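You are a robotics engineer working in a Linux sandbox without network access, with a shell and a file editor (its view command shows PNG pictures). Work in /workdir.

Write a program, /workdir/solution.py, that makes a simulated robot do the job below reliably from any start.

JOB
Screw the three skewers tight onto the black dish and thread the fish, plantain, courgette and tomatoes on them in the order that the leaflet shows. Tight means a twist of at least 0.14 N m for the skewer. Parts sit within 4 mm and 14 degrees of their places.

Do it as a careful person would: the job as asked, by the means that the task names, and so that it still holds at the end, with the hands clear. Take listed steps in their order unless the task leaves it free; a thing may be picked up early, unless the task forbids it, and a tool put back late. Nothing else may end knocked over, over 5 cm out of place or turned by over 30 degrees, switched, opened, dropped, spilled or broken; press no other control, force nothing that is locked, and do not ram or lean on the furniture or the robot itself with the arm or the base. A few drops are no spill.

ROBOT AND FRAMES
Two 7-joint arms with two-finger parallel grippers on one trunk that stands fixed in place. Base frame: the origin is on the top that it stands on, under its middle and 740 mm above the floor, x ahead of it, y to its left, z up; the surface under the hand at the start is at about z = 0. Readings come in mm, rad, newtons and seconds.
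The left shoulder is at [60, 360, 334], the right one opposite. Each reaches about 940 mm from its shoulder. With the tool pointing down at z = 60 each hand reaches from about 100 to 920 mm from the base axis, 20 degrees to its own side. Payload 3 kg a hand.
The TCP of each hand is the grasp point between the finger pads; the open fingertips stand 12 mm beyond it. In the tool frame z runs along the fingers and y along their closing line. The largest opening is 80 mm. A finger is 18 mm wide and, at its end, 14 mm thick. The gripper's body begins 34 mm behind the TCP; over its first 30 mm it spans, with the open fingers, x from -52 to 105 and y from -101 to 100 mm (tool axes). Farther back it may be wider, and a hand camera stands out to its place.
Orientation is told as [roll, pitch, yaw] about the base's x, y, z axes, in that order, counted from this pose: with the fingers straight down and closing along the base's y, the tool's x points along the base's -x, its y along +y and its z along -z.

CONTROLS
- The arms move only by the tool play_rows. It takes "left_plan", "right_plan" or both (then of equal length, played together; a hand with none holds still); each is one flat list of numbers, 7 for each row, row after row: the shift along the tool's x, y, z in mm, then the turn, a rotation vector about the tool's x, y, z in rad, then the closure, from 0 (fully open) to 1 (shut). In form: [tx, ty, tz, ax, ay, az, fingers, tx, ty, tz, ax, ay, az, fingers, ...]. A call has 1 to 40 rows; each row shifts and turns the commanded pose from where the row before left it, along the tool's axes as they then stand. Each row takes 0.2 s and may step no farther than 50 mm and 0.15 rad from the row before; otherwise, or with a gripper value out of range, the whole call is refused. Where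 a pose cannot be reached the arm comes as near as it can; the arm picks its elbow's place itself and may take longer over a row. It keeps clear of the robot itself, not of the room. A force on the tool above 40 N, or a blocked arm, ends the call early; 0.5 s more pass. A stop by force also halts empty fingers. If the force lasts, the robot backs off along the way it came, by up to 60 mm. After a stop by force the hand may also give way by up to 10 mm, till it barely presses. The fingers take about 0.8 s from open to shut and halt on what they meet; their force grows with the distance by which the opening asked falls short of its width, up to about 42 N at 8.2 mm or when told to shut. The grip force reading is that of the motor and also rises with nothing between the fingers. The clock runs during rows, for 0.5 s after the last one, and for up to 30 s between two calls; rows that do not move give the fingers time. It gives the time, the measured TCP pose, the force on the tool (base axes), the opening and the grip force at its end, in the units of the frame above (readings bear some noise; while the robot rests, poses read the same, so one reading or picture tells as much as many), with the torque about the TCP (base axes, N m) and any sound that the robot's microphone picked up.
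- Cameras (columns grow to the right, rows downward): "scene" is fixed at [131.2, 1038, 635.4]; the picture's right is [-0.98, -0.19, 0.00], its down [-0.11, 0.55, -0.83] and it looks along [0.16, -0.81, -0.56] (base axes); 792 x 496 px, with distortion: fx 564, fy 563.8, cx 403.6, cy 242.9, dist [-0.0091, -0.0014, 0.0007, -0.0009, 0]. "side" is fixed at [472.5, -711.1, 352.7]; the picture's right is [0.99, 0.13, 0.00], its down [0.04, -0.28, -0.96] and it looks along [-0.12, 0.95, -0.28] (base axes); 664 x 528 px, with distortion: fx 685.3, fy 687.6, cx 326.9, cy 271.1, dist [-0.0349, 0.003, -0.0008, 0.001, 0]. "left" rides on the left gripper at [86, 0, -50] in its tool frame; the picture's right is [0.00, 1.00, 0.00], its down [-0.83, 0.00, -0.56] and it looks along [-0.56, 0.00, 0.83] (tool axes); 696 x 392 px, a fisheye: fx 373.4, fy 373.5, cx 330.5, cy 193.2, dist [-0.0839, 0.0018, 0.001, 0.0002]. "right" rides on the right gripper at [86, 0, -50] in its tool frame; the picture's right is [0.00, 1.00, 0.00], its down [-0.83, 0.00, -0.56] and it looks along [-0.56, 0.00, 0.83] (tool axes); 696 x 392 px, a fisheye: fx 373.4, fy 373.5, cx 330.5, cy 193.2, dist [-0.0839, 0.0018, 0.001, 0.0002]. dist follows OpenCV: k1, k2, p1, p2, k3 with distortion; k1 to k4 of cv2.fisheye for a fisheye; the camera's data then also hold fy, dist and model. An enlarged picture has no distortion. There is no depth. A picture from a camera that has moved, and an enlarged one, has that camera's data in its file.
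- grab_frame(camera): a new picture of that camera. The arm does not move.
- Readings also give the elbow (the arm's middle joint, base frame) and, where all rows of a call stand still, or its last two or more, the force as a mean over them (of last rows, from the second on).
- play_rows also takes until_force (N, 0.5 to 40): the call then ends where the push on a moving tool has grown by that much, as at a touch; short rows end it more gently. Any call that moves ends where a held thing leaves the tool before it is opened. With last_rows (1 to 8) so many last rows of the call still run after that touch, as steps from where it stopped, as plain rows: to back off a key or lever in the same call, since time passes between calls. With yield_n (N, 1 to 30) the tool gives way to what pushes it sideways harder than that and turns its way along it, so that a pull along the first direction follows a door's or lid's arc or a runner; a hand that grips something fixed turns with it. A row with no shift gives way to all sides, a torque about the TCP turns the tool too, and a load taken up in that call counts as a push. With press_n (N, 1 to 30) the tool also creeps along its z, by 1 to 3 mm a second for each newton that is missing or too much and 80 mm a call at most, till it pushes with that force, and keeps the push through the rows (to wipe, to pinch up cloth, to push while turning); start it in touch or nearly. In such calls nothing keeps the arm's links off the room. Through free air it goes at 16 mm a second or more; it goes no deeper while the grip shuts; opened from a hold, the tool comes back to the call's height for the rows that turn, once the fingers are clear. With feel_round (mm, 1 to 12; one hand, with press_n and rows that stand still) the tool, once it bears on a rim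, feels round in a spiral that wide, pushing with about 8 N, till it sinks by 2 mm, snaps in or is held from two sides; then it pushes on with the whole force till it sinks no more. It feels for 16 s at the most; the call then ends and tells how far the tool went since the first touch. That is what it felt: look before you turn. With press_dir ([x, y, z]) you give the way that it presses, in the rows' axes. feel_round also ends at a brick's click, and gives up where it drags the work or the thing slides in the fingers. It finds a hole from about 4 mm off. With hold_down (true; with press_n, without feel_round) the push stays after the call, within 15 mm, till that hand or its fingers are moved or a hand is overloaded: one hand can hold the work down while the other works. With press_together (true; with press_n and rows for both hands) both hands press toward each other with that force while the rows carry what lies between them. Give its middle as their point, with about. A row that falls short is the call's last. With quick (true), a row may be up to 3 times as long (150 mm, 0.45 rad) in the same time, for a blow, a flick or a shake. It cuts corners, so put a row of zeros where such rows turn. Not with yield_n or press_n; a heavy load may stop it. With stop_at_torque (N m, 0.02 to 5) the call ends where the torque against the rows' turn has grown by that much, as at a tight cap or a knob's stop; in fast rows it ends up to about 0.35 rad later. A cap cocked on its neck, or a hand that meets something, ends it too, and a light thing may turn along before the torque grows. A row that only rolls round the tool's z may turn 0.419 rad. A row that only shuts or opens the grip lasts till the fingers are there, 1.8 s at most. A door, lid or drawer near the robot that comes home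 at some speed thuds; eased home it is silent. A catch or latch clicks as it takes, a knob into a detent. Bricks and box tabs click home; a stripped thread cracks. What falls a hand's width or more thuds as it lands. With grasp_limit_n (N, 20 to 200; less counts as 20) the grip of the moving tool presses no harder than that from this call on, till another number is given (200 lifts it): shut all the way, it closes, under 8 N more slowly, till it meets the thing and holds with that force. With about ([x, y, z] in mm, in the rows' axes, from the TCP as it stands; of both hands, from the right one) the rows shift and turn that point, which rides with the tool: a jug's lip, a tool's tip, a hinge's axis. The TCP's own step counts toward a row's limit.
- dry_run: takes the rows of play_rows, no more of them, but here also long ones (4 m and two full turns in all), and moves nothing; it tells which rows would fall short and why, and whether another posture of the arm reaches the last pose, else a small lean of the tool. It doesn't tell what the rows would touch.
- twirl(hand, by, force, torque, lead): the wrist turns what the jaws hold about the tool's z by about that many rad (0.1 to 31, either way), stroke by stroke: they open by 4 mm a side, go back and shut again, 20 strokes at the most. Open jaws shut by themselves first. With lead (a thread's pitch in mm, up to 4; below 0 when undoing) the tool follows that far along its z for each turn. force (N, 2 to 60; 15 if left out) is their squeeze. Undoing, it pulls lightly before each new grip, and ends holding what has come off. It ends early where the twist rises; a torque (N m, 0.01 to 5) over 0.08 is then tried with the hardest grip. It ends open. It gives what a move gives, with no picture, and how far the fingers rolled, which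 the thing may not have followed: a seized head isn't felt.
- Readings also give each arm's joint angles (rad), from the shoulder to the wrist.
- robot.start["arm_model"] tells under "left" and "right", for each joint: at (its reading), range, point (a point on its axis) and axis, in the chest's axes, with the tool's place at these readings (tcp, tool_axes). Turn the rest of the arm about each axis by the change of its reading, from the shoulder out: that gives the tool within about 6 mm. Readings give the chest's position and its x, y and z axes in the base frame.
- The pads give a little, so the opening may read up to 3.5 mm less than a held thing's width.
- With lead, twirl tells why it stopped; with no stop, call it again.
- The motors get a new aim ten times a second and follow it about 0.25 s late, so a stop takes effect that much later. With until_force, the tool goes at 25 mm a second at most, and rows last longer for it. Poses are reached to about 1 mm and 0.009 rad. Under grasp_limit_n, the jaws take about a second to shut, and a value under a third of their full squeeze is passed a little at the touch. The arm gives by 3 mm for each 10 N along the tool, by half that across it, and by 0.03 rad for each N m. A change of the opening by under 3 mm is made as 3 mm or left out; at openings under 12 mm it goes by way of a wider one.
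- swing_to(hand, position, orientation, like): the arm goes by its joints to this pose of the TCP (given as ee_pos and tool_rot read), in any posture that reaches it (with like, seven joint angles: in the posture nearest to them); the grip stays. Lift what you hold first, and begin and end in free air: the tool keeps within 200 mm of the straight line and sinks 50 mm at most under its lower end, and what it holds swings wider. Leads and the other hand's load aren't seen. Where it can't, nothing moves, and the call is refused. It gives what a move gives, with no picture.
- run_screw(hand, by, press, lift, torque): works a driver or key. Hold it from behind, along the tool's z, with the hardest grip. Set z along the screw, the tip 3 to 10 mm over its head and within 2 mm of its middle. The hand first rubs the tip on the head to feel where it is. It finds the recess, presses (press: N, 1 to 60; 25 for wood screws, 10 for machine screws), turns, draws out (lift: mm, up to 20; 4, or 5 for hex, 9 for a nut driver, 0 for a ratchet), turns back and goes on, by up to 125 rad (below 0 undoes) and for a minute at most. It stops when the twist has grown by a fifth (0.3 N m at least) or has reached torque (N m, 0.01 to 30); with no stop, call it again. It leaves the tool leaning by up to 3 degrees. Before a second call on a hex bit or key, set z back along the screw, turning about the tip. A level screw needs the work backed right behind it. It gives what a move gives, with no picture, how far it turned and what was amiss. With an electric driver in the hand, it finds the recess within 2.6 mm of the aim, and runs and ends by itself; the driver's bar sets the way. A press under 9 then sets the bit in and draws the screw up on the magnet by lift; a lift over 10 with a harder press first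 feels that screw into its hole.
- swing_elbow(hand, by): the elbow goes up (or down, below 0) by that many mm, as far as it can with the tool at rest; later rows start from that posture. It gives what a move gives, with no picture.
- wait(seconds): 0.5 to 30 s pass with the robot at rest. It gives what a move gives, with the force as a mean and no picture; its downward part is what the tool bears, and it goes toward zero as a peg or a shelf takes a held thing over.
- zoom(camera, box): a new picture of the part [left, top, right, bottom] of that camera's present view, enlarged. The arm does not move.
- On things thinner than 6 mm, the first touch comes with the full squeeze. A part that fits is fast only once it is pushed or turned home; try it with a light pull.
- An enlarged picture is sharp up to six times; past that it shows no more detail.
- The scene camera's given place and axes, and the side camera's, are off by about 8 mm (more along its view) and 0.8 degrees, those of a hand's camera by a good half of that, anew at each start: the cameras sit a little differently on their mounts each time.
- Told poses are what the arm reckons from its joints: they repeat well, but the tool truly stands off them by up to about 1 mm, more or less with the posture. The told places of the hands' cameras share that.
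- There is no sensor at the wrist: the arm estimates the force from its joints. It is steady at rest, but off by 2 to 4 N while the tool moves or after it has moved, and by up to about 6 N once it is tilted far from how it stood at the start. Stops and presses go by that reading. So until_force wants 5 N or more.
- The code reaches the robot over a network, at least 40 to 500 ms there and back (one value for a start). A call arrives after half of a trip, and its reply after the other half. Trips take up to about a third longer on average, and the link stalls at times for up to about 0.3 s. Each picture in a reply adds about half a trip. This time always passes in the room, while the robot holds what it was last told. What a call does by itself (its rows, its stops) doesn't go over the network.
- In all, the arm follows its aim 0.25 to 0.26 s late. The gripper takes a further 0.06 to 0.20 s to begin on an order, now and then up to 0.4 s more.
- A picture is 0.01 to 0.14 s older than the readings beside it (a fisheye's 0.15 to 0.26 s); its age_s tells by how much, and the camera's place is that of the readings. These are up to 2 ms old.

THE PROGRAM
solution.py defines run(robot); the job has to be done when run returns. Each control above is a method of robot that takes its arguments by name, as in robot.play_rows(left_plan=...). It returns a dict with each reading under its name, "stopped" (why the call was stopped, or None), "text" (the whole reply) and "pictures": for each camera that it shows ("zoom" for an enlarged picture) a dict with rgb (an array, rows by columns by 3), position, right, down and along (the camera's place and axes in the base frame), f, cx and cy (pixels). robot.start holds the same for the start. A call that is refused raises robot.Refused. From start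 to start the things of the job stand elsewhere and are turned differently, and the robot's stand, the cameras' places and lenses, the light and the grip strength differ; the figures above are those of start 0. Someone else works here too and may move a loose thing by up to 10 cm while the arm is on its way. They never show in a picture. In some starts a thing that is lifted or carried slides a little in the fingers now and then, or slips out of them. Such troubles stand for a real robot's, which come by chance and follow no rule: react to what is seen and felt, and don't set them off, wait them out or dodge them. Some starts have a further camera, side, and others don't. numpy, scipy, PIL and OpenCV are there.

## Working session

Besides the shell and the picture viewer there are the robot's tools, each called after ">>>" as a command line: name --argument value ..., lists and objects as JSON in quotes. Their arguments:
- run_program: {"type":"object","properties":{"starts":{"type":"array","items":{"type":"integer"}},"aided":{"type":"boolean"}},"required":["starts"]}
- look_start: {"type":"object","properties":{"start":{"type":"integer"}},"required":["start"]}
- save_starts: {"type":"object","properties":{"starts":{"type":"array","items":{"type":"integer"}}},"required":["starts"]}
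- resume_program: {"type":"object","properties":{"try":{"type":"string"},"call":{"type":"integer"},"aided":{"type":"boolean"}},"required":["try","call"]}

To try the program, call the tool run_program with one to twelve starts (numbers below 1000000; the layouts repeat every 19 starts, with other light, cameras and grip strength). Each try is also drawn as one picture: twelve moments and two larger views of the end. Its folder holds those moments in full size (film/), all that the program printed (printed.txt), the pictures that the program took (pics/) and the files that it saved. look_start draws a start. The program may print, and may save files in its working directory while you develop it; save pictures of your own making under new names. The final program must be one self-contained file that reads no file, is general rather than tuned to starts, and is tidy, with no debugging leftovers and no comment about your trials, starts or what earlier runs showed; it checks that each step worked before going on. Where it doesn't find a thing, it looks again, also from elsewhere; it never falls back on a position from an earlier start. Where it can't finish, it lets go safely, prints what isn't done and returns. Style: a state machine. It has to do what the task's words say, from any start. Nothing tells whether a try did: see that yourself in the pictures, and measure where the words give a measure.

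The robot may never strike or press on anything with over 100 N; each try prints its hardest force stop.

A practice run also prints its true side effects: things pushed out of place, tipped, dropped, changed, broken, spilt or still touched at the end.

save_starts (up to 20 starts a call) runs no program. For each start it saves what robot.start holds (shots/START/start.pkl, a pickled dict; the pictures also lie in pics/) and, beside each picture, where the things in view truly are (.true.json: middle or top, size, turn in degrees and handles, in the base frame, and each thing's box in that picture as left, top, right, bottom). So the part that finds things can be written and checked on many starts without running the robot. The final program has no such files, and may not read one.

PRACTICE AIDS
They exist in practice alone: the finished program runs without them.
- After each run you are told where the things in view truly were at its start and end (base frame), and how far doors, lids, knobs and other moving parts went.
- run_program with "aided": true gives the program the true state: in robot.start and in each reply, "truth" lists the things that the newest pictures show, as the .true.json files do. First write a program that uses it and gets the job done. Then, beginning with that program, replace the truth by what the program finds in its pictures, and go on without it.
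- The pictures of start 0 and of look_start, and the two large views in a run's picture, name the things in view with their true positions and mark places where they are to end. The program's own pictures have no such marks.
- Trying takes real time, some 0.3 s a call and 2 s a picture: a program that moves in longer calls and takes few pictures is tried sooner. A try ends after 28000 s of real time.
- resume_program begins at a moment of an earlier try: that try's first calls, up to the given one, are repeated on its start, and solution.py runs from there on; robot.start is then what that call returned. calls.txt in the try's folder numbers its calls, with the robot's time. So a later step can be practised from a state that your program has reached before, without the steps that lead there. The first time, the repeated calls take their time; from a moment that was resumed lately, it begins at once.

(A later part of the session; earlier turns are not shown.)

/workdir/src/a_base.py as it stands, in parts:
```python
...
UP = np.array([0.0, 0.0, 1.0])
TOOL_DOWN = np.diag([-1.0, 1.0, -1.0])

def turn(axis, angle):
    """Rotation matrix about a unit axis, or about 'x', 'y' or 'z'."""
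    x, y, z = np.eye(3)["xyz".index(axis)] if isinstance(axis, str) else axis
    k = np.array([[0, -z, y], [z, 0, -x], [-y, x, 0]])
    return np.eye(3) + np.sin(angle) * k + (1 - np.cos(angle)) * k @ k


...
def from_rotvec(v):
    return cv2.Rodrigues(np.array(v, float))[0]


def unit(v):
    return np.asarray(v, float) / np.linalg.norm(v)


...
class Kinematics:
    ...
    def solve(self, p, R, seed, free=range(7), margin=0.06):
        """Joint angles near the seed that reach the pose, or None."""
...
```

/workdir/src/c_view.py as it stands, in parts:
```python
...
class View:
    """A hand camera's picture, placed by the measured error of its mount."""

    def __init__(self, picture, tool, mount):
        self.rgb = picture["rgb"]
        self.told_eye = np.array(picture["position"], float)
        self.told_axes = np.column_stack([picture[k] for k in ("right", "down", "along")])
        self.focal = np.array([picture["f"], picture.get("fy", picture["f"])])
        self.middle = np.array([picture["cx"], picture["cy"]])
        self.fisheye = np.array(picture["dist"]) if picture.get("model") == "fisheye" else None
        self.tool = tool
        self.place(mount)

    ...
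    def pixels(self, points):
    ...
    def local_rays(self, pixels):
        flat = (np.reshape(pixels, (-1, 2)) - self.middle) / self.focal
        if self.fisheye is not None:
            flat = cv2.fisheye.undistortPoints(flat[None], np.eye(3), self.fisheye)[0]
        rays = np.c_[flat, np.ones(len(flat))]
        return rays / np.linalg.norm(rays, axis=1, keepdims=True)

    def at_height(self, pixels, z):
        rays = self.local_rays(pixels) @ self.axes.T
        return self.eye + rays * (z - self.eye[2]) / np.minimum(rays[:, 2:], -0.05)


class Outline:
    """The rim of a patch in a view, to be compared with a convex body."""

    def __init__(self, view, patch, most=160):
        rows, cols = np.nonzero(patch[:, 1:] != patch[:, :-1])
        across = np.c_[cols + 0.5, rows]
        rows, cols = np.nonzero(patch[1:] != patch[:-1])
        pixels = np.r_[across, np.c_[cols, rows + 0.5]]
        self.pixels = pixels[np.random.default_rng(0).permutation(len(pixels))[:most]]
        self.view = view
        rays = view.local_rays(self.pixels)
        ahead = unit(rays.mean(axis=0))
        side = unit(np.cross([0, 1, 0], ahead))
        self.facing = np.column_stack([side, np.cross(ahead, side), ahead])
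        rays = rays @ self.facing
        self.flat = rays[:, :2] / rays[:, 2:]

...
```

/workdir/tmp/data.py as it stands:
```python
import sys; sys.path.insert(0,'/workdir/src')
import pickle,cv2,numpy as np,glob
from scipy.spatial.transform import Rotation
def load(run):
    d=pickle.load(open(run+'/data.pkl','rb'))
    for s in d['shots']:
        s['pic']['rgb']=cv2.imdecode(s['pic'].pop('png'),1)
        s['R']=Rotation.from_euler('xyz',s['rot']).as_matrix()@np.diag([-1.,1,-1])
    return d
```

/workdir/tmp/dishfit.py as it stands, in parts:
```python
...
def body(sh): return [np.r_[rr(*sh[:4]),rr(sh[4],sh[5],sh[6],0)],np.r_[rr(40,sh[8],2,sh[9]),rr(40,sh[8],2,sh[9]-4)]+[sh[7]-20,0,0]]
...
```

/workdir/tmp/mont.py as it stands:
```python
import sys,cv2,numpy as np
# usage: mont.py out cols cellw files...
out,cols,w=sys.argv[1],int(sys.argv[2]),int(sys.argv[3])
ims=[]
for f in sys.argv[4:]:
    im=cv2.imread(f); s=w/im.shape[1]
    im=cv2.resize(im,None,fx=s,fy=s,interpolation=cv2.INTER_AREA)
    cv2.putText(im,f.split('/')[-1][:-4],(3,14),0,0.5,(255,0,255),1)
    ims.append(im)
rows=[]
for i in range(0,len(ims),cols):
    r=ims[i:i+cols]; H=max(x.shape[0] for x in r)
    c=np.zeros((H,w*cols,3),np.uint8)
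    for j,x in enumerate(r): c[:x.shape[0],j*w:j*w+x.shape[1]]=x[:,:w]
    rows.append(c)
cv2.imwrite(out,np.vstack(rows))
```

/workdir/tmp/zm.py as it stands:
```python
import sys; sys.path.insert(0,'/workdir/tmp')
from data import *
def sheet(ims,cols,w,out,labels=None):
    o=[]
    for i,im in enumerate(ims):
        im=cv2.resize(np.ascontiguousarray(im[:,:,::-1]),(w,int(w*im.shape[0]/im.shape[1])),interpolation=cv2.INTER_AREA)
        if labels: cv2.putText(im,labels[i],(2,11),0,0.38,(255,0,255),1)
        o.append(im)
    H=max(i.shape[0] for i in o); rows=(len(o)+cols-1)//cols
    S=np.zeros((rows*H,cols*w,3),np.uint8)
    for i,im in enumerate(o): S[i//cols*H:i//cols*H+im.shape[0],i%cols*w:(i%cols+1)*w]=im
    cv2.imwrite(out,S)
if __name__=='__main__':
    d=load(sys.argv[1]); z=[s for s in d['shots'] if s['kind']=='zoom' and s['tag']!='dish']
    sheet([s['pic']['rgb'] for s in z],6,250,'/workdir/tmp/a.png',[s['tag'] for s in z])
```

View /workdir/tmp/a.png

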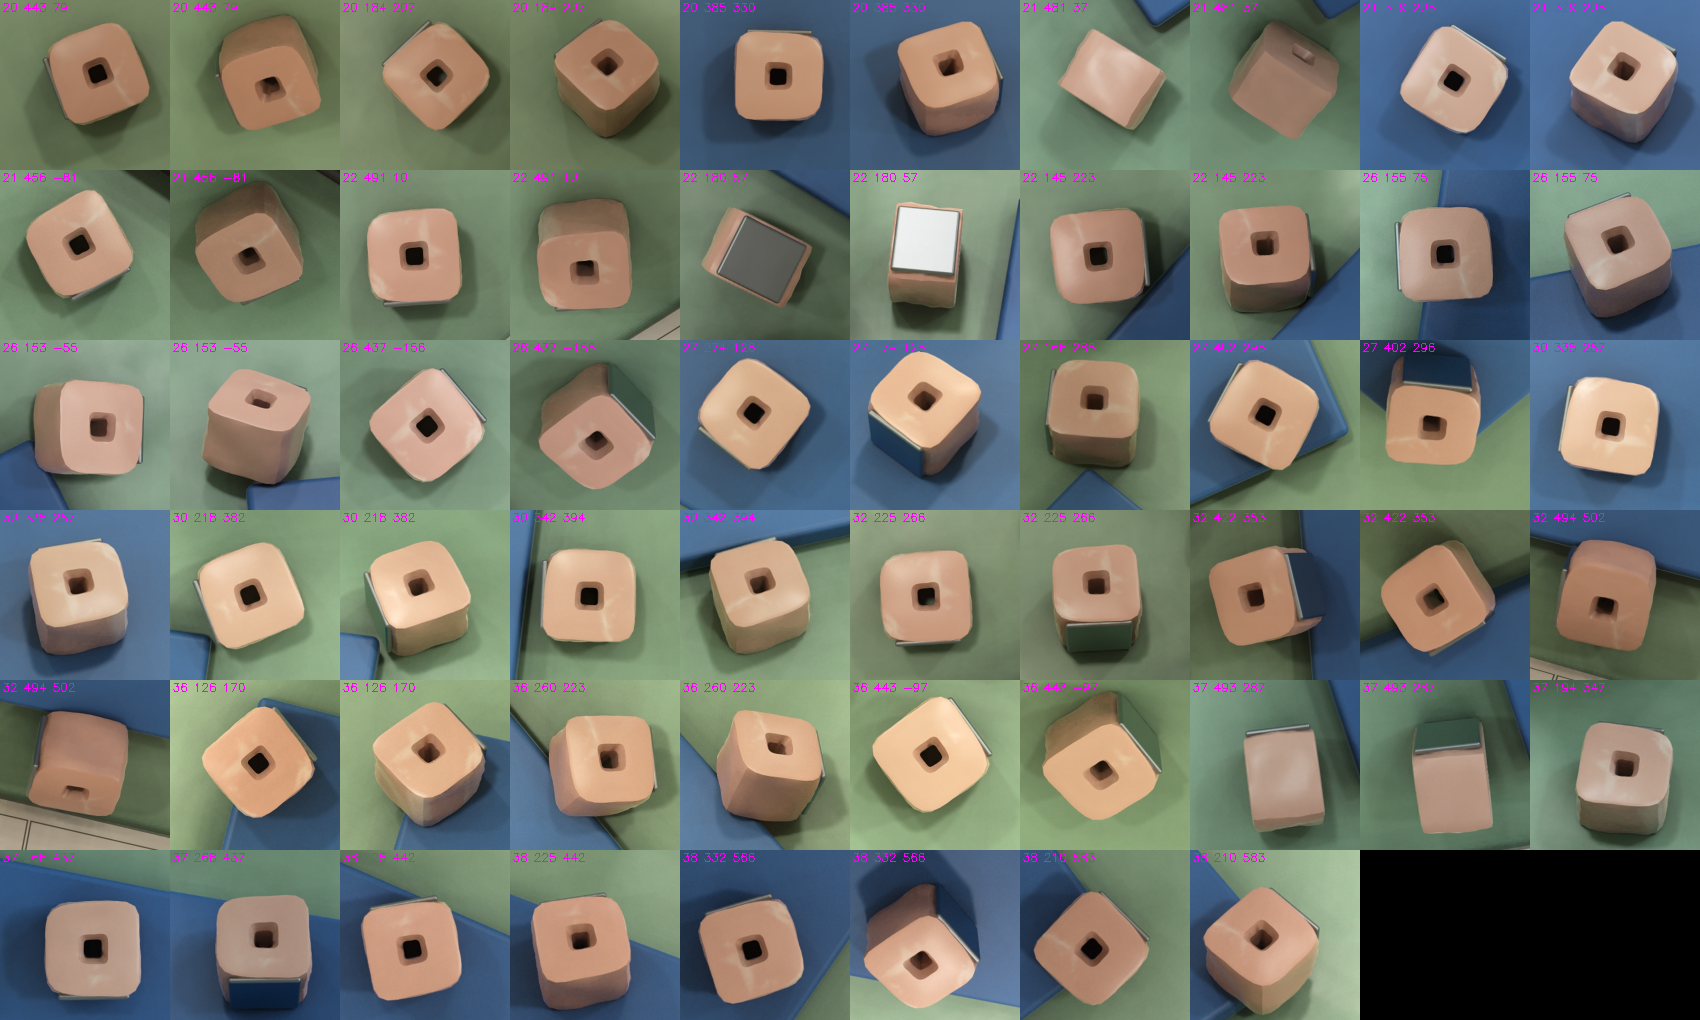

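```bash
cd /workdir; cat > src/c_colour.py <<'EOF'
from a_base import *


def table_colour(rgb):
    """The mean colour of the green table in a wide picture."""
    r, g, b = pixels = rgb[::3, ::3].reshape(-1, 3).T.astype(float)
    return np.median(pixels[:, (g > 1.08 * r) & (g > 1.03 * b) & (g > 50)], axis=1)


def materials(rgb, table):
    """A mask for each material, from colours balanced so that the table is grey."""
    colour = cv2.GaussianBlur(rgb.astype(np.float32), (0, 0), 0.8) / np.float32(table) + 0.02
    light = colour.sum(axis=2)
    red, blue = (colour[..., 0] - colour[..., 1]) / light, colour[..., 2] / light
    light = light / np.percentile(light[::4, ::4], 75)
    lit = light > 0.12
    grey = (red > 0.03) & (red < 0.11) & (blue > 0.275 + 0.3 * red) & (blue < 0.4)
    yellow = lit & (red > 0.03) & (red < 0.33) & (blue < 0.25) & (blue < 0.37 - 0.6 * red)
    peel = yellow & (blue < 0.31 - 0.87 * red) & (blue < 0.21)
    pale = (red > 0.03) & (red < 0.09) & (blue > 0.21) & (blue < 0.305) & (light > 0.6)
    pink = lit & (red > 0.04) & (red < 0.3) & (blue > 0.255 - 0.2 * (red - 0.13)) & (blue < 0.4)
    return {
        "table": lit & (abs(red) < 0.03) & (abs(blue - 0.325) < 0.035),
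        "blue": lit & (blue > 0.42),
        "wood": yellow & ~peel & (red > 0.11),
        "grey": grey & (light > 0.5),
        "black": ((red > 0.03) & (red < 0.14) & (abs(blue - 0.335) < 0.065) & (light < 0.5)) | (light < 0.18),
        "tomato": lit & (red > 0.33),
        "plantain": yellow & ((red > 0.09) | peel),
        "peel": peel,
        "courgette": pale | (lit & (red < 0.03) & (blue < 0.285 - 0.1 * red)),
        "pale": pale,
        "fish": pink,
        "flesh": pink & (red > 0.1),
        "light": light,
    }
EOF
cat > tmp/t2.py <<'EOF'
import sys; sys.path.insert(0,'/workdir/tmp')
from zm import *
from c_view import *
from c_colour import *
CAL=pickle.load(open('/workdir/tmp/cal_all.pkl','rb'))
def views(r):
    d=load(r); T={h:np.mean([table_colour(s['pic']['rgb']) for s in d['shots'] if s['tag']=='survey' and s['hand']==h],axis=0) for h in('left','right')}
    for s in d['shots']: s['T']=T[s['hand']]; s['mount']=CAL[(r,s['hand'])][3:9]
    return d
COL={'table':(0,90,0),'blue':(0,0,200),'black':(0,0,0),'courgette':(0,220,0),'fish':(200,100,200),'grey':(220,220,220),'plantain':(255,255,0),'wood':(200,130,40),'peel':(130,130,0),'pale':(200,255,160),'flesh':(255,150,200),'tomato':(255,0,0)}
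def paint(M):
    im=np.full(M['table'].shape+(3,),(0,200,255),np.uint8)
    for k,c in COL.items(): im[M[k]]=c
    return im
if __name__=='__main__':
    ims=[]
    for r in sorted(glob.glob('runs/01[45]_*'))[1::2]:
        d=views(r); z=[s for s in d['shots'] if s['kind']=='zoom' and s['tag']!='dish']
        for k in ('cour','fish','plan','cher','skew'):
            c=[s for s in z if s['tag'].startswith(k)]
            for s in (c[1],c[-1]) : ims+= [s['pic']['rgb'][100:600,100:600],paint(materials(s['pic']['rgb'],s['T']))[100:600,100:600]]
    sheet(ims,10,160,'tmp/a.png')
EOF
python tmp/t2.py
```

```text
(no output)
```

View /workdir/tmp/a.png

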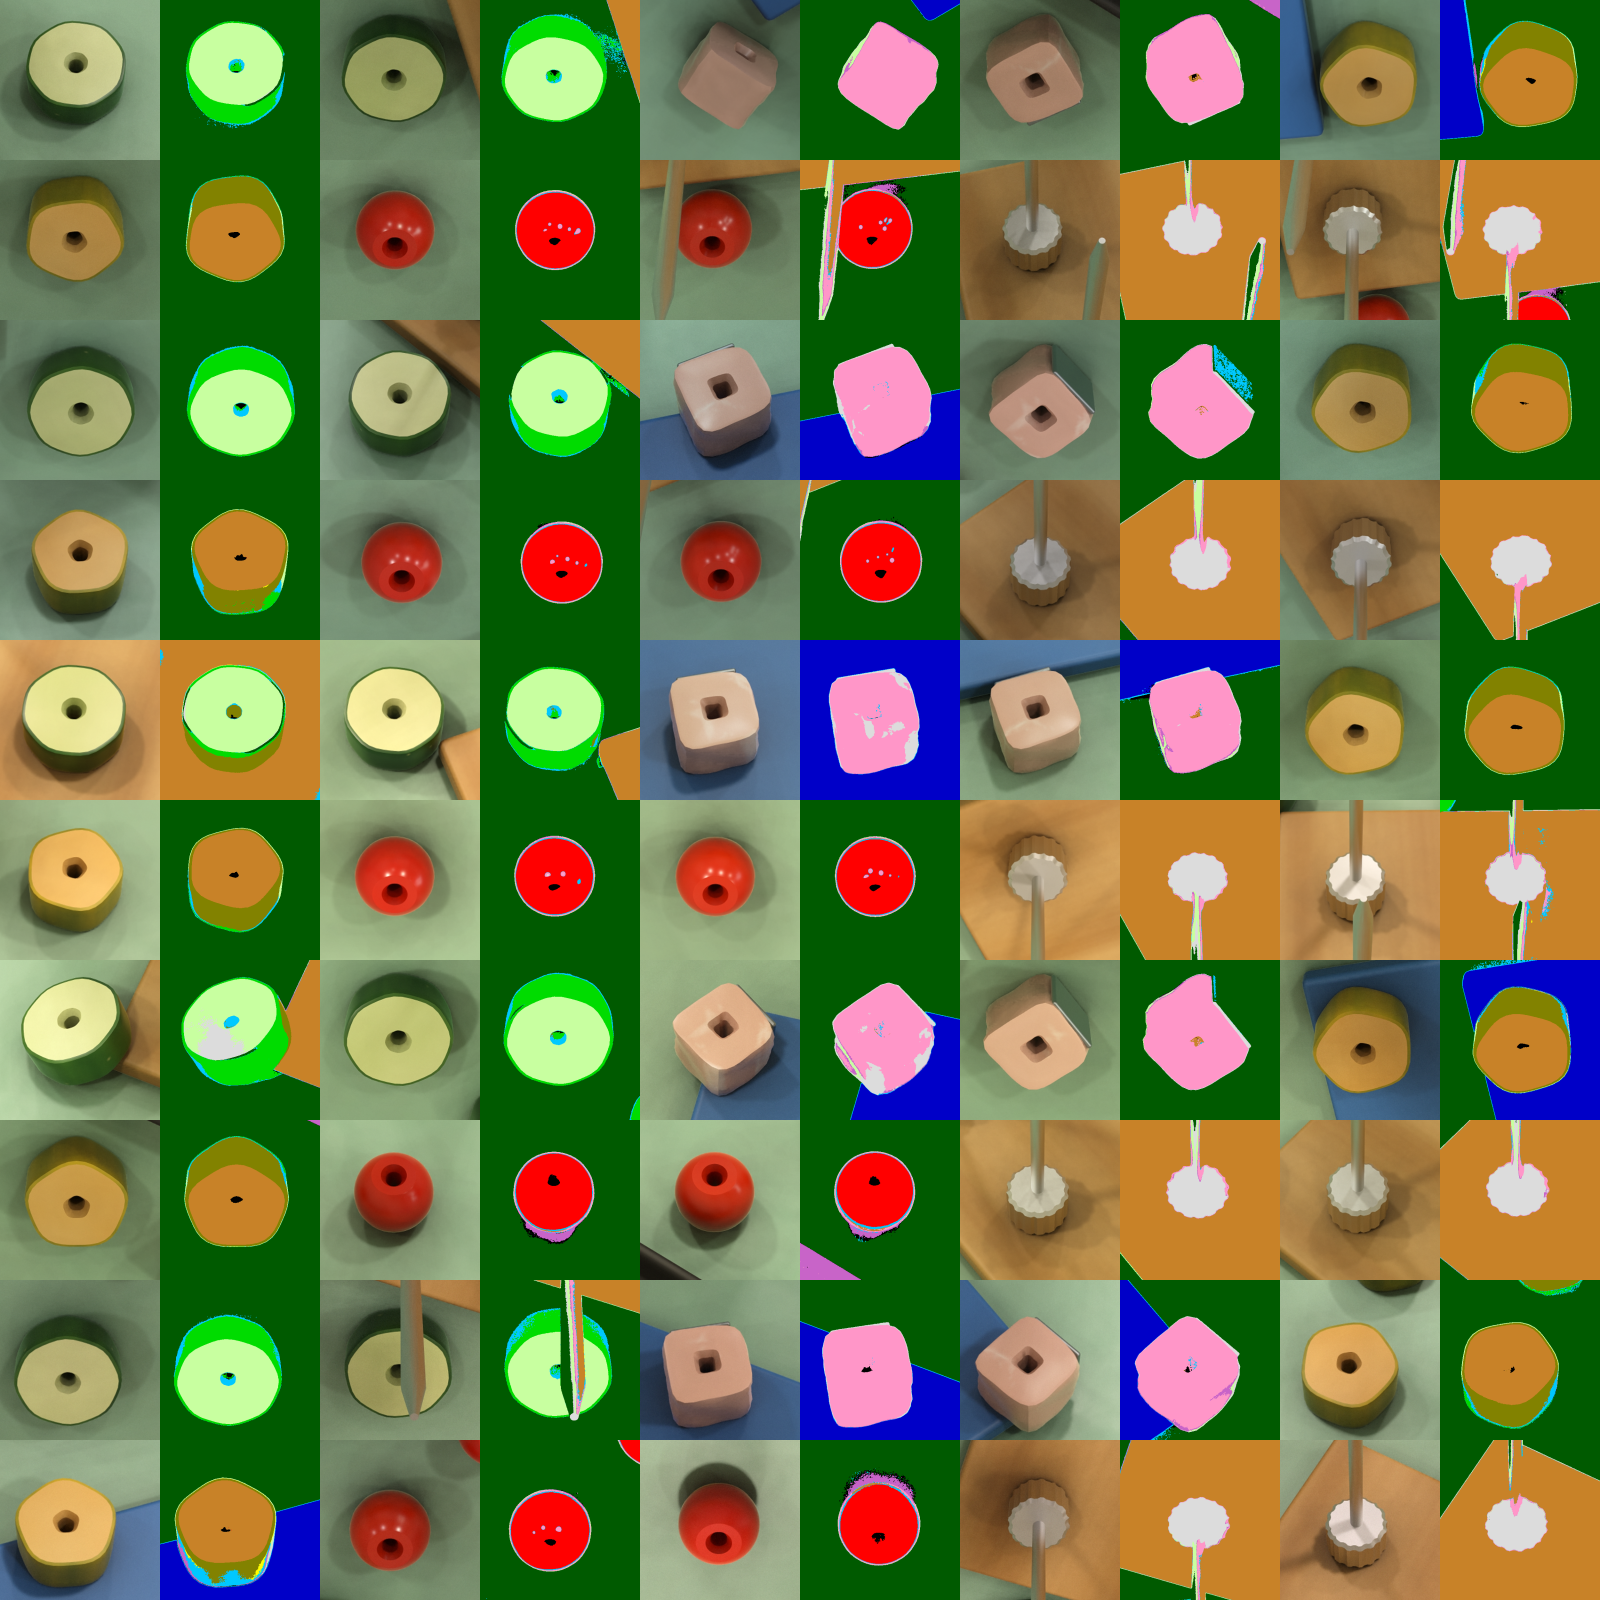

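```bash
cd /workdir; cat > tmp/t3.py <<'EOF'
from t2 import *
from scipy import ndimage
res={}
for r in sorted(glob.glob('runs/01[45]_*')):
    d=views(r); seen=set()
    for s in d['shots']:
        if s['kind']!='zoom' or s['tag']=='dish' or s['pic']['along'][2]>-0.99: continue
        t=[t for t in d['truth'] if s['tag'].startswith(t['name']+' %d %d'%tuple(t['centre'][:2]))][0]
        if t['tilt']: continue
        v=View(s['pic'],s['R'],s['mount']); M=materials(v.rgb,s['T']); k=s['tag'][:4]
        top=t['foot_top_z'][1]
        for name,z in {'cour':[('pale',top),('courgette',top-1)],'plan':[('wood',top),('plantain',top-1)],'fish':[('fish',top-2)],'cher':[('tomato',top-14)],'skew':[('grey',30.5)]}[k]:
            m=cv2.morphologyEx(M[name].astype(np.uint8),cv2.MORPH_OPEN,np.ones((5,5)))
            n,lab,st,cen=cv2.connectedComponentsWithStats(m); c=v.pixels([*t['centre'][:2],z])[0]
            i=max(range(1,n),key=lambda i:st[i,4]*(np.linalg.norm(cen[i]-c)<60))
            o=Outline(v,ndimage.binary_fill_holes(lab==i),1000); P=v.at_height(o.pixels,z)[:,:2]; mid=v.at_height(ndimage.center_of_mass(ndimage.binary_fill_holes(lab==i))[::-1],z)[0,:2]
            P-=mid; th=np.arctan2(P[:,1],P[:,0])-np.radians(t['yaw']); R=np.linalg.norm(P,axis=1)
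            g=np.linspace(-np.pi,np.pi,120,endpoint=False); res.setdefault((k,name),[]).append((np.interp(g,th,R,period=2*np.pi),mid-t['centre'][:2]))
for k,L in res.items():
    A=np.array([a for a,b in L]); m=np.median(A,axis=0); F=np.fft.rfft(np.roll(m,60))/60
    print(k,len(L),'mean %.2f sd %.2f'%(m.mean(),np.std(A.mean(1))),'res %.2f'%np.median(abs(A-m)),'min/max',m.min().round(1),m.max().round(1),[(i,round(abs(F[i]),2),round(np.degrees(-np.angle(F[i])/i))) for i in range(1,20) if abs(F[i])>0.09],'pos err',np.mean([b for a,b in L],0).round(1),np.std([b for a,b in L],0).round(2))
    if k[0]=='fish': print(np.roll(m,60)[::3].round(1))
EOF
cd tmp && ln -sfn ../runs runs; cd ..; python tmp/t3.py
```

```text
('cour', 'pale') 26 mean 19.82 sd 0.05 res 0.04 min/max 19.6 20.1 [(8, np.float64(0.21), 0)] pos err [-0.3  0.3] [0.72 0.48]
('cour', 'courgette') 26 mean 20.92 sd 0.10 res 0.20 min/max 20.7 21.3 [(8, np.float64(0.21), -1)] pos err [0.  0.4] [0.69 0.61]
('fish', 'fish') 21 mean 18.35 sd 0.05 res 0.06 min/max 16.3 20.8 [(2, np.float64(0.22), 83), (3, np.float64(0.24), -54), (4, np.float64(1.73), -44), (7, np.float64(0.12), -7), (8, np.float64(0.21), 1)] pos err [ 0.2 -0. ] [0.77 0.6 ]
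[16.4 16.5 17.1 18.1 19.8 20.8 20.4 19.1 18.  17.4 17.1 17.2 17.6 18.6
 19.6 20.1 19.7 18.7 17.7 16.9 16.8 17.3 17.8 18.6 19.7 20.1 20.2 19.
 17.8 17.1 16.9 17.1 17.7 18.9 20.3 20.4 19.9 18.6 17.4 16.8]
('plan', 'wood') 25 mean 18.37 sd 0.17 res 0.04 min/max 17.8 19.0 [(5, np.float64(0.61), -18)] pos err [ 0.  -0.1] [0.94 0.56]
('plan', 'plantain') 25 mean 19.60 sd 0.13 res 0.04 min/max 18.9 20.3 [(5, np.float64(0.65), -18)] pos err [ 0.1 -0.1] [0.94 0.56]
('cher', 'tomato') 26 mean 15.79 sd 0.16 res 0.09 min/max 15.7 15.9 [] pos err [-0.4  0.2] [0.75 0.61]
('skew', 'grey') 30 mean 11.54 sd 0.10 res 0.13 min/max 10.9 12.6 [(2, np.float64(0.22), 35), (3, np.float64(0.17), -50), (5, np.float64(0.11), -6), (9, np.float64(0.12), -6), (11, np.float64(0.1), 6), (12, np.float64(0.12), -12), (13, np.float64(0.14), 6), (14, np.float64(0.09), -1), (15, np.float64(0.15), 9), (16, np.float64(0.24), -10)] pos err [-0.4  0. ] [0.75 0.59]
```

```bash
cd /workdir
ls runs/00[2-6]*/pics | grep -i zoom | head -30; ls pics | head; ls runs/00[2-6]*/pics/*zoom*.png
```

```text
003_zoom.json
003_zoom.png
004_zoom.json
004_zoom.png
005_zoom.json
005_zoom.png
006_zoom.json
006_zoom.png
011_zoom.json
011_zoom.png
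017_zoom.json
017_zoom.png
018_zoom.json
018_zoom.png
019_zoom.json
019_zoom.png
014_zoom.json
014_zoom.png
016_zoom.json
016_zoom.png
024_zoom.json
024_zoom.png
025_zoom.json
025_zoom.png
027_zoom.json
027_zoom.png
029_zoom.json
029_zoom.png
032_zoom.json
032_zoom.png
runs/003_start0/pics/003_zoom.png
runs/003_start0/pics/004_zoom.png
runs/003_start0/pics/005_zoom.png
runs/003_start0/pics/006_zoom.png
runs/003_start0/pics/011_zoom.png
runs/003_start0/pics/017_zoom.png
runs/003_start0/pics/018_zoom.png
runs/003_start0/pics/019_zoom.png
runs/004_start0/pics/014_zoom.png
runs/004_start0/pics/016_zoom.png
runs/004_start0/pics/024_zoom.png
runs/004_start0/pics/025_zoom.png
runs/005_start0/pics/027_zoom.png
runs/005_start0/pics/029_zoom.png
runs/005_start0/pics/032_zoom.png
runs/005_start0/pics/035_zoom.png
runs/005_start0/pics/038_zoom.png
runs/006_start0/pics/040_zoom.png
runs/006_start0/pics/065_zoom.png
runs/006_start0/pics/071_zoom.png
runs/006_start0/pics/078_zoom.png
runs/006_start0/pics/084_zoom.png
runs/006_start0/pics/091_zoom.png
runs/006_start0/pics/098_zoom.png
```

```bash
cd /workdir; python tmp/mont.py tmp/a.png 2 700 runs/003_start0/pics/00[3-6]_zoom.png
```

```text
(no output)
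```

View /workdir/tmp/a.png

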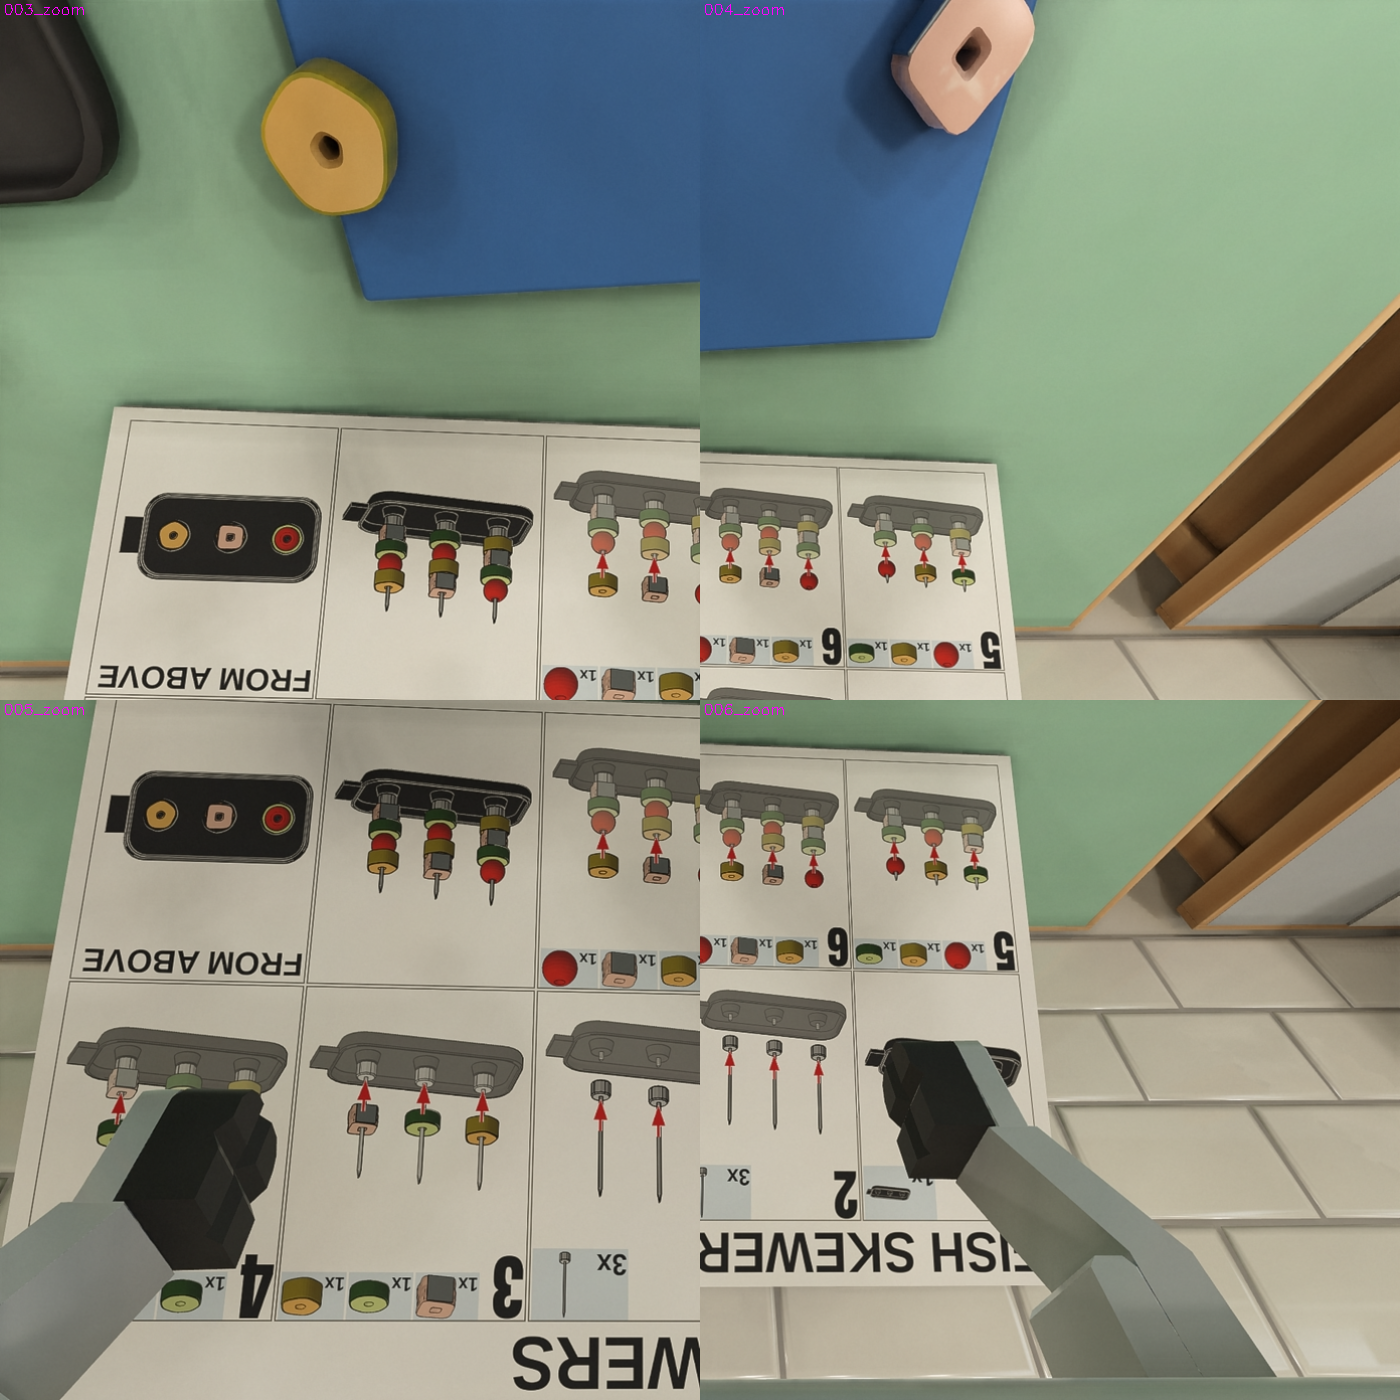

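```bash
cd /workdir; python - <<'EOF'
import cv2,numpy as np
im=cv2.imread('runs/003_start0/pics/003_zoom.png'); print(im.shape)
c=im[480:585,110:330]; cv2.imwrite('tmp/a.png',cv2.resize(c,None,fx=5,fy=5,interpolation=cv2.INTER_CUBIC))
f=cv2.resize(im[510:555,150:196],None,fx=8,fy=8,interpolation=cv2.INTER_CUBIC).astype(float)
m=((f[...,2]>130)&(f[...,2]-f[...,0]>60)).astype(np.uint8)
cn=max(cv2.findContours(m,cv2.RETR_EXTERNAL,cv2.CHAIN_APPROX_NONE)[0],key=len)[:,0].astype(float); cn-=cn.mean(0)
th=np.arctan2(-cn[:,1],cn[:,0]); r=np.hypot(*cn.T); g=np.linspace(0,2*np.pi,180,endpoint=False)
F=np.fft.rfft(np.interp(g,th,r,period=2*np.pi))/90
print([(i,round(abs(F[i])/abs(F[0])*2,3),round(np.degrees(-np.angle(F[i])/i))) for i in range(2,8)])
EOF
```

```text
(696, 696, 3)
[(2, np.float64(0.053), 28), (3, np.float64(0.004), 20), (4, np.float64(0.003), 43), (5, np.float64(0.033), 13), (6, np.float64(0.002), 20), (7, np.float64(0.005), 14)]
```

View /workdir/tmp/a.png

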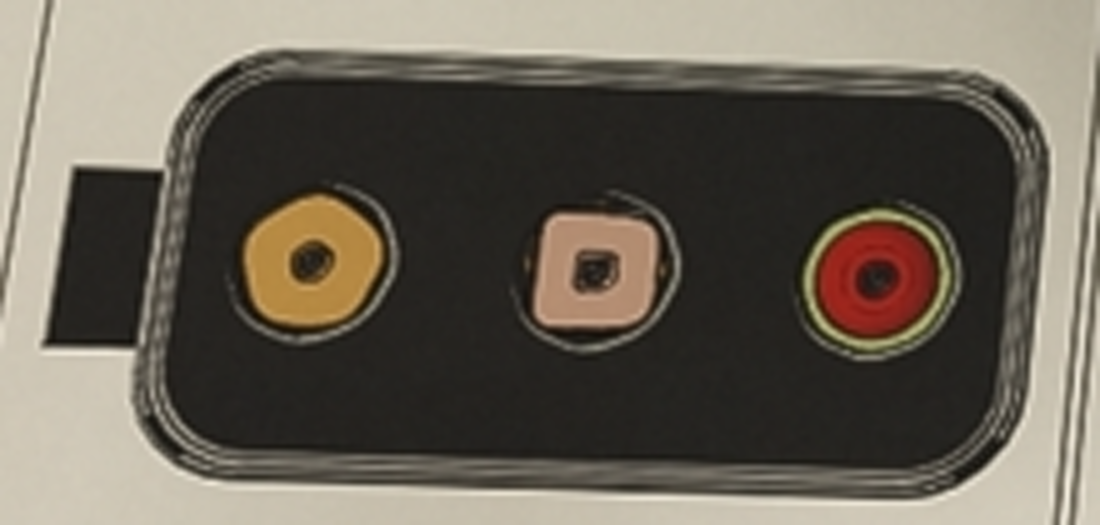

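```bash
cd /workdir
python - <<'EOF'
s=open('src/c_colour.py').read()
a=s.index('def materials')
s=s[:a]+'''def materials(rgb, table):
    """A mask for each material, from colours balanced so that the table is grey."""
    colour = cv2.GaussianBlur(rgb.astype(np.float32), (0, 0), 0.8) / np.float32(table) + 0.02
    light = colour.sum(axis=2)
    red, blue = (colour[..., 0] - colour[..., 1]) / light, colour[..., 2] / light
    light = light / np.percentile(light[::4, ::4], 75)
    lit, glaring = light > 0.12, rgb[..., :2].min(axis=2) > 235
    orange = lit & (red > 0.09) & (red < 0.33) & (blue < 0.26) & (blue < 0.37 - 0.6 * red)
    olive = lit & (blue < 0.22) & (blue < 0.31 - 0.87 * red)
    pale = (red > 0.03) & (red < 0.09) & (blue > 0.21) & (blue < 0.305 + 0.03 * glaring) & (light > 0.6)
    pink = lit & (red > 0.04) & (red < 0.3) & (blue > 0.281 - 0.2 * red) & (blue < 0.4)
    neutral = (red > 0.03) & (red < 0.14) & (abs(blue - 0.335) < 0.065)
    return {
        "table": lit & (abs(red) < 0.03) & (abs(blue - 0.325) < 0.035),
        "blue": lit & (blue > 0.42),
        "black": neutral & (light < 0.5) | (light < 0.18),
        "grey": neutral & (red < 0.11) & (blue > 0.275 + 0.3 * red) & (light > 0.5),
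        "orange": orange & ~olive,
        "olive": olive & (red > 0.05),
        "pale": pale,
        "pink": pink & (red > 0.1) & (light > 0.45),
        "tomato": lit & (red > 0.3) & (blue > 0.26 - 0.45 * red),
        "plantain": orange | lit & (red > 0) & (red < 0.33) & (blue < 0.26),
        "courgette": pale | lit & (red < 0.1) & (blue < 0.285 - 0.2 * red),
        "fish": pink,
    }
'''
open('src/c_colour.py','w').write(s)
EOF
cat > src/d_things.py <<'EOF'
from c_view import *
from c_colour import *
from scipy import ndimage

AROUND = np.linspace(0, 2 * np.pi, 40, endpoint=False)


def ring(radius, z):
    return np.column_stack([radius * np.cos(AROUND), radius * np.sin(AROUND), np.full(len(AROUND), z)])


def barrel(*levels):
    """A body that is the same upside down, from (radius, z) of its upper half."""
    return np.vstack([ring(radius, side * z) for radius, z in levels for side in (1, -1)])


class Kind:
    """A sort of food. Its hole runs along its own z; skin or a corner marks its own -y."""

    def __init__(self, name, height, width, body, seed, face=None, corners=0):
        self.name, self.height, self.width, self.body = name, height, width, body
        self.seed, self.face, self.corners = seed, face, corners
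        self.reach = np.linalg.norm(body, axis=1).max()


SQUARE = 18.35 - 1.73 * np.cos(4 * AROUND) + 0.2 * np.cos(8 * AROUND)
PENTAGON = 19.6 + 0.65 * np.cos(5 * (AROUND + np.pi / 2))
BALL = [(15.9 * np.cos(a), 17.0 * np.sin(a)) for a in np.linspace(0.07, 0.965, 7)]
FISH = Kind("fish", 25, 34, barrel((SQUARE, 11), (SQUARE - 0.8, 12.5)), "pink", corners=4)
PLANTAIN = Kind("plantain", 21, 42, barrel((PENTAGON, 9.5), (PENTAGON - 1, 10.5)), "orange", PENTAGON - 1.2, 5)
COURGETTE = Kind("courgette", 17, 43, barrel((20.9, 7.5), (20, 8.5)), "pale", 19.8)
TOMATO = Kind("tomato", 28, 33, barrel(*BALL), "tomato")
KINDS = (FISH, PLANTAIN, COURGETTE, TOMATO)


def fit(misfit, start, spread, widths=(4, 3, 2, 1.5, 1, 0.7, 0.7, 0.7)):
    """The numbers, within about their spread of the start, that leave the least misfit."""
    start, spread = np.array(start, float), np.array(spread, float)
    x = start.copy()
    for width in widths:
        errors = misfit(x)
        J = np.column_stack([misfit(x + step) - errors for step in np.diag(spread * 0.02)]) / 0.02
        weighted = J.T / (1 + (errors / width) ** 2) / width**2
        pull = weighted @ errors + (x - start) / spread
        x -= spread * np.linalg.solve(weighted @ J + np.eye(len(x)), pull)
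    return x


def agreement(errors):
    """From 0 to 1: the share of the errors that are well under a millimetre."""
    return np.mean(1 / (1 + (errors / 0.8) ** 2))


def disc(size):
    size = int(size) // 2 * 2 + 1
    return cv2.getStructuringElement(cv2.MORPH_ELLIPSE, (size, size))


def patches(mask, thinnest):
    """The labels, areas and middles of a mask's patches, without what is thinner than given."""
    mask = cv2.morphologyEx(mask.astype(np.uint8), cv2.MORPH_OPEN, disc(max(thinnest, 3)))
    _, labels, stats, middles = cv2.connectedComponentsWithStats(mask)
    return labels, stats[1:, cv2.CC_STAT_AREA], middles[1:]


class Glimpse:
    """What one view shows of a piece: its outline, its cut face and its hole."""

    def __init__(self, view, kind, near, within=9):
        self.view, self.kind = view, kind
        scale = view.scale(near)
        inside = view.circle(near, kind.reach + within)
        seed = (patches(view.masks[kind.seed] & inside, 2.5 * scale)[0] > 0)
        labels = patches(view.masks[kind.name] & inside, 1.5 * scale)[0]
        patch = ndimage.binary_fill_holes(np.isin(labels, labels[seed & (labels > 0)]))
        trusted = view.circle(near, kind.reach + within - 1)
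        self.outline = Outline(view, patch, trusted)
        self.found = patch.sum() > 250 * scale**2 and len(self.outline.pixels) > 40
        self.face = self.hole = None
        if not self.found:
            return
        if kind.face is None:
            self.hole = self.find_hole(patch, scale)
        elif seed.sum() > 300 * scale**2:
            self.face = Outline(view, ndimage.binary_fill_holes(seed), trusted)

    def find_hole(self, patch, scale):
        red = cv2.GaussianBlur(self.view.rgb[..., 0].astype(np.float32), (0, 0), 0.6 * scale)
        lid = cv2.morphologyEx(red * patch, cv2.MORPH_CLOSE, np.ones((int(11 * scale) // 2 * 2 + 1,) * 2))
        depth = (1 - red / (lid + 1)) * cv2.erode(patch.astype(np.uint8), disc(3 * scale))
        if depth.max() < 0.4:
            return None
        labels = ndimage.label(depth > 0.7 * depth.max())[0]
        pixel = ndimage.center_of_mass(labels == labels.flat[depth.argmax()])[::-1]
        return self.view.axes @ self.view.local_rays(pixel)[0]

    def misfit(self, centre, axes):
        kind, sight = self.kind, self.view.eye - centre
        errors = [self.outline.misfit(kind.body @ axes.T + centre)]
        side = 1 if sight @ axes[:, 2] > 0 else -1
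        if self.face:
            errors.append(self.face.misfit(ring(kind.face, side * kind.height / 2) @ axes.T + centre))
        if self.hole is not None:
            mouth = side * (kind.height / 2 - 3) * axes[:, 2]
            errors.append(np.repeat(np.cross(mouth - sight, self.hole) * 0.4, 12))
        return np.concatenate(errors)


def crossing(lines):
    """The point nearest to some lines, each given by a point and a direction."""
    across = [np.eye(3) - np.outer(way, way) for _, way in lines]
    return np.linalg.solve(sum(across), sum(a @ point for a, (point, _) in zip(across, lines)))


def fit_piece(glimpses):
    """A piece's centre and axes from two or more glimpses, and how well they agree."""
    kind = glimpses[0].kind
    middle = crossing([(g.view.eye, g.view.axes @ g.outline.facing[:, 2]) for g in glimpses])

    def misfit(x, axes):
        return np.concatenate([g.misfit(x[:3], from_rotvec(x[3:]) @ axes) for g in glimpses])

    spins = np.arange(4) * np.pi / 2 / kind.corners if kind.corners else [0]
    tilts = [(0, 0)] + [(tilt, way) for tilt in (0.45, 1.0, np.pi / 2) for way in AROUND[::4]]
    trials = [turn("z", way) @ turn("y", tilt) @ turn("z", spin) for tilt, way in tilts for spin in spins]
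    start = np.r_[middle, 0, 0, 0]
    trials.sort(key=lambda axes: np.log1p((misfit(start, axes) / 2) ** 2).sum())
    fits = [(fit(lambda x: misfit(x, axes), start, [5, 5, 5, 0.3, 0.3, 0.3]), axes) for axes in trials[:4]]
    x, axes = max(fits, key=lambda f: agreement(misfit(*f)))
    turned = from_rotvec(x[3:]) @ axes
    return x[:3], turned if turned[2, 2] > 0 else turned @ turn("y", np.pi), agreement(misfit(x, axes))
EOF
python - <<'EOF'
s=open('/workdir/src/c_view.py').read()
s=s.replace("from a_base import *","from c_colour import *")
s=s.replace("def __init__(self, picture, tool, mount):\n        self.rgb = picture[\"rgb\"]","def __init__(self, picture, tool, mount, table):\n        self.rgb = picture[\"rgb\"]\n        self.masks = materials(self.rgb, table)")
s=s.replace('''    def at_height(''','''    def scale(self, point):
        """Pixels for each mm at a point."""
        return self.focal[0] / np.linalg.norm(point - self.eye)

    def circle(self, point, radius):
        """The mask of a ball round a point."""
        ahead = unit(point - self.eye)
        side = unit(np.cross(ahead, self.axes[:, 1]))
        rim = point + radius * (np.outer(np.cos(AROUND), side) + np.outer(np.sin(AROUND), np.cross(ahead, side)))
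        return self.cover(rim)

    def cover(self, points):
        """The mask of the convex hull of some points."""
        mask = np.zeros(self.rgb.shape[:2], np.uint8)
        return cv2.fillConvexPoly(mask, cv2.convexHull(np.int32(self.pixels(points).round())), 1) > 0

    def at_height(''')
s=s.replace("def __init__(self, view, patch, most=160):","def __init__(self, view, patch, trusted, most=140):")
s=s.replace("np.nonzero(patch[:, 1:] != patch[:, :-1])","np.nonzero((patch[:, 1:] != patch[:, :-1]) & trusted[:, 1:])").replace("np.nonzero(patch[1:] != patch[:-1])","np.nonzero((patch[1:] != patch[:-1]) & trusted[1:])")
s=s.replace("        self.view = view\n        rays","        self.view = view\n        if not len(pixels):\n            return\n        rays")
open('/workdir/src/c_view.py','w').write(s)
s=open('/workdir/src/a_base.py').read()
s=s.replace("TOOL_DOWN =","AROUND = np.linspace(0, 2 * np.pi, 40, endpoint=False)\nTOOL_DOWN =",1)
open('/workdir/src/a_base.py','w').write(s)
s=open('/workdir/src/d_things.py').read()
s=s.replace("AROUND = np.linspace(0, 2 * np.pi, 40, endpoint=False)\n","")
open('/workdir/src/d_things.py','w').write(s)
EOF
cat > tmp/t4.py <<'EOF'
from t2 import views,glob,sheet,sys
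from d_things import *
import time
K={'fish':FISH,'plan':PLANTAIN,'cour':COURGETTE,'cher':TOMATO}
def draw(g,c,A):
    im=g.view.rgb.copy()
    for o,col in((g.outline,(255,0,255)),(g.face,(0,255,255))):
        if o: 
            for u in o.pixels: cv2.circle(im,tuple(int(a) for a in u),3,col,-1)
    if g.hole is not None: cv2.circle(im,tuple(int(a) for a in g.view.pixels(g.view.eye+g.hole*100)[0]),6,(0,255,255),-1)
    cv2.polylines(im,[cv2.convexHull(np.int32(g.view.pixels(g.kind.body@A.T+c)))],True,(255,255,255),1)
    cv2.polylines(im,[np.int32(g.view.pixels([c,c+A[:,2]*g.kind.height/2]))],False,(255,255,0),2)
    return im
if __name__=='__main__':
  st={};bad=[];lab=[]
  for r in sorted(glob.glob('runs/01[45]_*')):
    d=views(r)
    for t in d['truth']:
        k=K.get(t['name'][:4]); S=[s for s in d['shots'] if s['kind']=='zoom' and s['tag']==t['name']+' %d %d'%tuple(t['centre'][:2])]
        if not k or len(S)<2: continue
        t0=time.time(); G=[Glimpse(View(s['pic'],s['R'],s['mount'],s['T']),k,np.array(t['centre'])+[2,-2,1]) for s in S]
        if not all(g.found for g in G): print('notfound',r,t); continue
        c,A,q=fit_piece(G); tilt=np.degrees(np.arccos(A[2,2])); tt=min(t['tilt'],180-t['tilt'])
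        dy=0
        if k.corners and not t['tilt']: p=360/k.corners; dy=(np.degrees(np.arctan2(A[1,0],A[0,0]))-t['yaw']+p/2)%p-p/2
        e=c-t['centre']; st.setdefault(k.name,[]).append([*e,tilt-tt,dy,q,time.time()-t0])
        if abs(e).max()>2.5 or abs(tilt-tt)>6 or abs(dy)>4 or q<0.65:
            print(r[-2:],k.name,t['centre'],e.round(1),'tilt %.0f/%d dy %.0f q %.2f'%(tilt,tt,dy,q)); bad+=[draw(g,c,A) for g in G]; lab+=[r[-2:]+str(t['centre'])]*2
  for k,v in st.items(): print(k,len(v),np.mean(v,0).round(2),np.std(v,0).round(2))
  if bad: sheet(bad[:24],6,280,'tmp/a.png',lab)
EOF
export OMP_NUM_THREADS=1; time python tmp/t4.py
```

```text
20 plantain [262.0, 180.0, 20.0] [ 0.5 -0.2 -3.6] tilt 33/34 dy 0 q 0.92
21 tomato [487.0, -375.0, 26.0] [-1.8  0.5  2.9] tilt 1/0 dy 0 q 0.95
22 plantain [225.0, 317.0, 11.0] [ 0.2  0.4 -2.8] tilt 2/0 dy -0 q 0.86
27 tomato [311.0, -368.0, 26.0] [0.1 1.6 3. ] tilt 0/0 dy 0 q 0.91
27 fish [402.0, 296.0, 25.0] [ 1.5  1.1 -2.6] tilt 5/0 dy 2 q 0.78
37 courgette [413.0, -333.0, 9.0] [ 0.5  1.  -2.6] tilt 2/0 dy 0 q 0.81
plantain 30 [ 0.18  0.05 -1.29  0.79  0.08  0.92  0.19] [0.93 0.46 0.78 0.87 0.48 0.03 0.01]
fish 28 [ 0.07  0.3  -1.18  2.43  0.47  0.87  0.18] [0.84 0.49 0.68 2.57 0.64 0.04 0.01]
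courgette 28 [-0.04  0.29 -0.56  1.41  0.    0.84  0.17] [0.76 0.52 0.81 0.9  0.   0.06 0.01]
tomato 27 [-0.39  0.18  0.26  2.78  0.    0.93  0.18] [0.73 0.61 1.17 1.01 0.   0.05 0.01]
real	0m25.825s
user	0m25.689s
sys	0m0.384s
```

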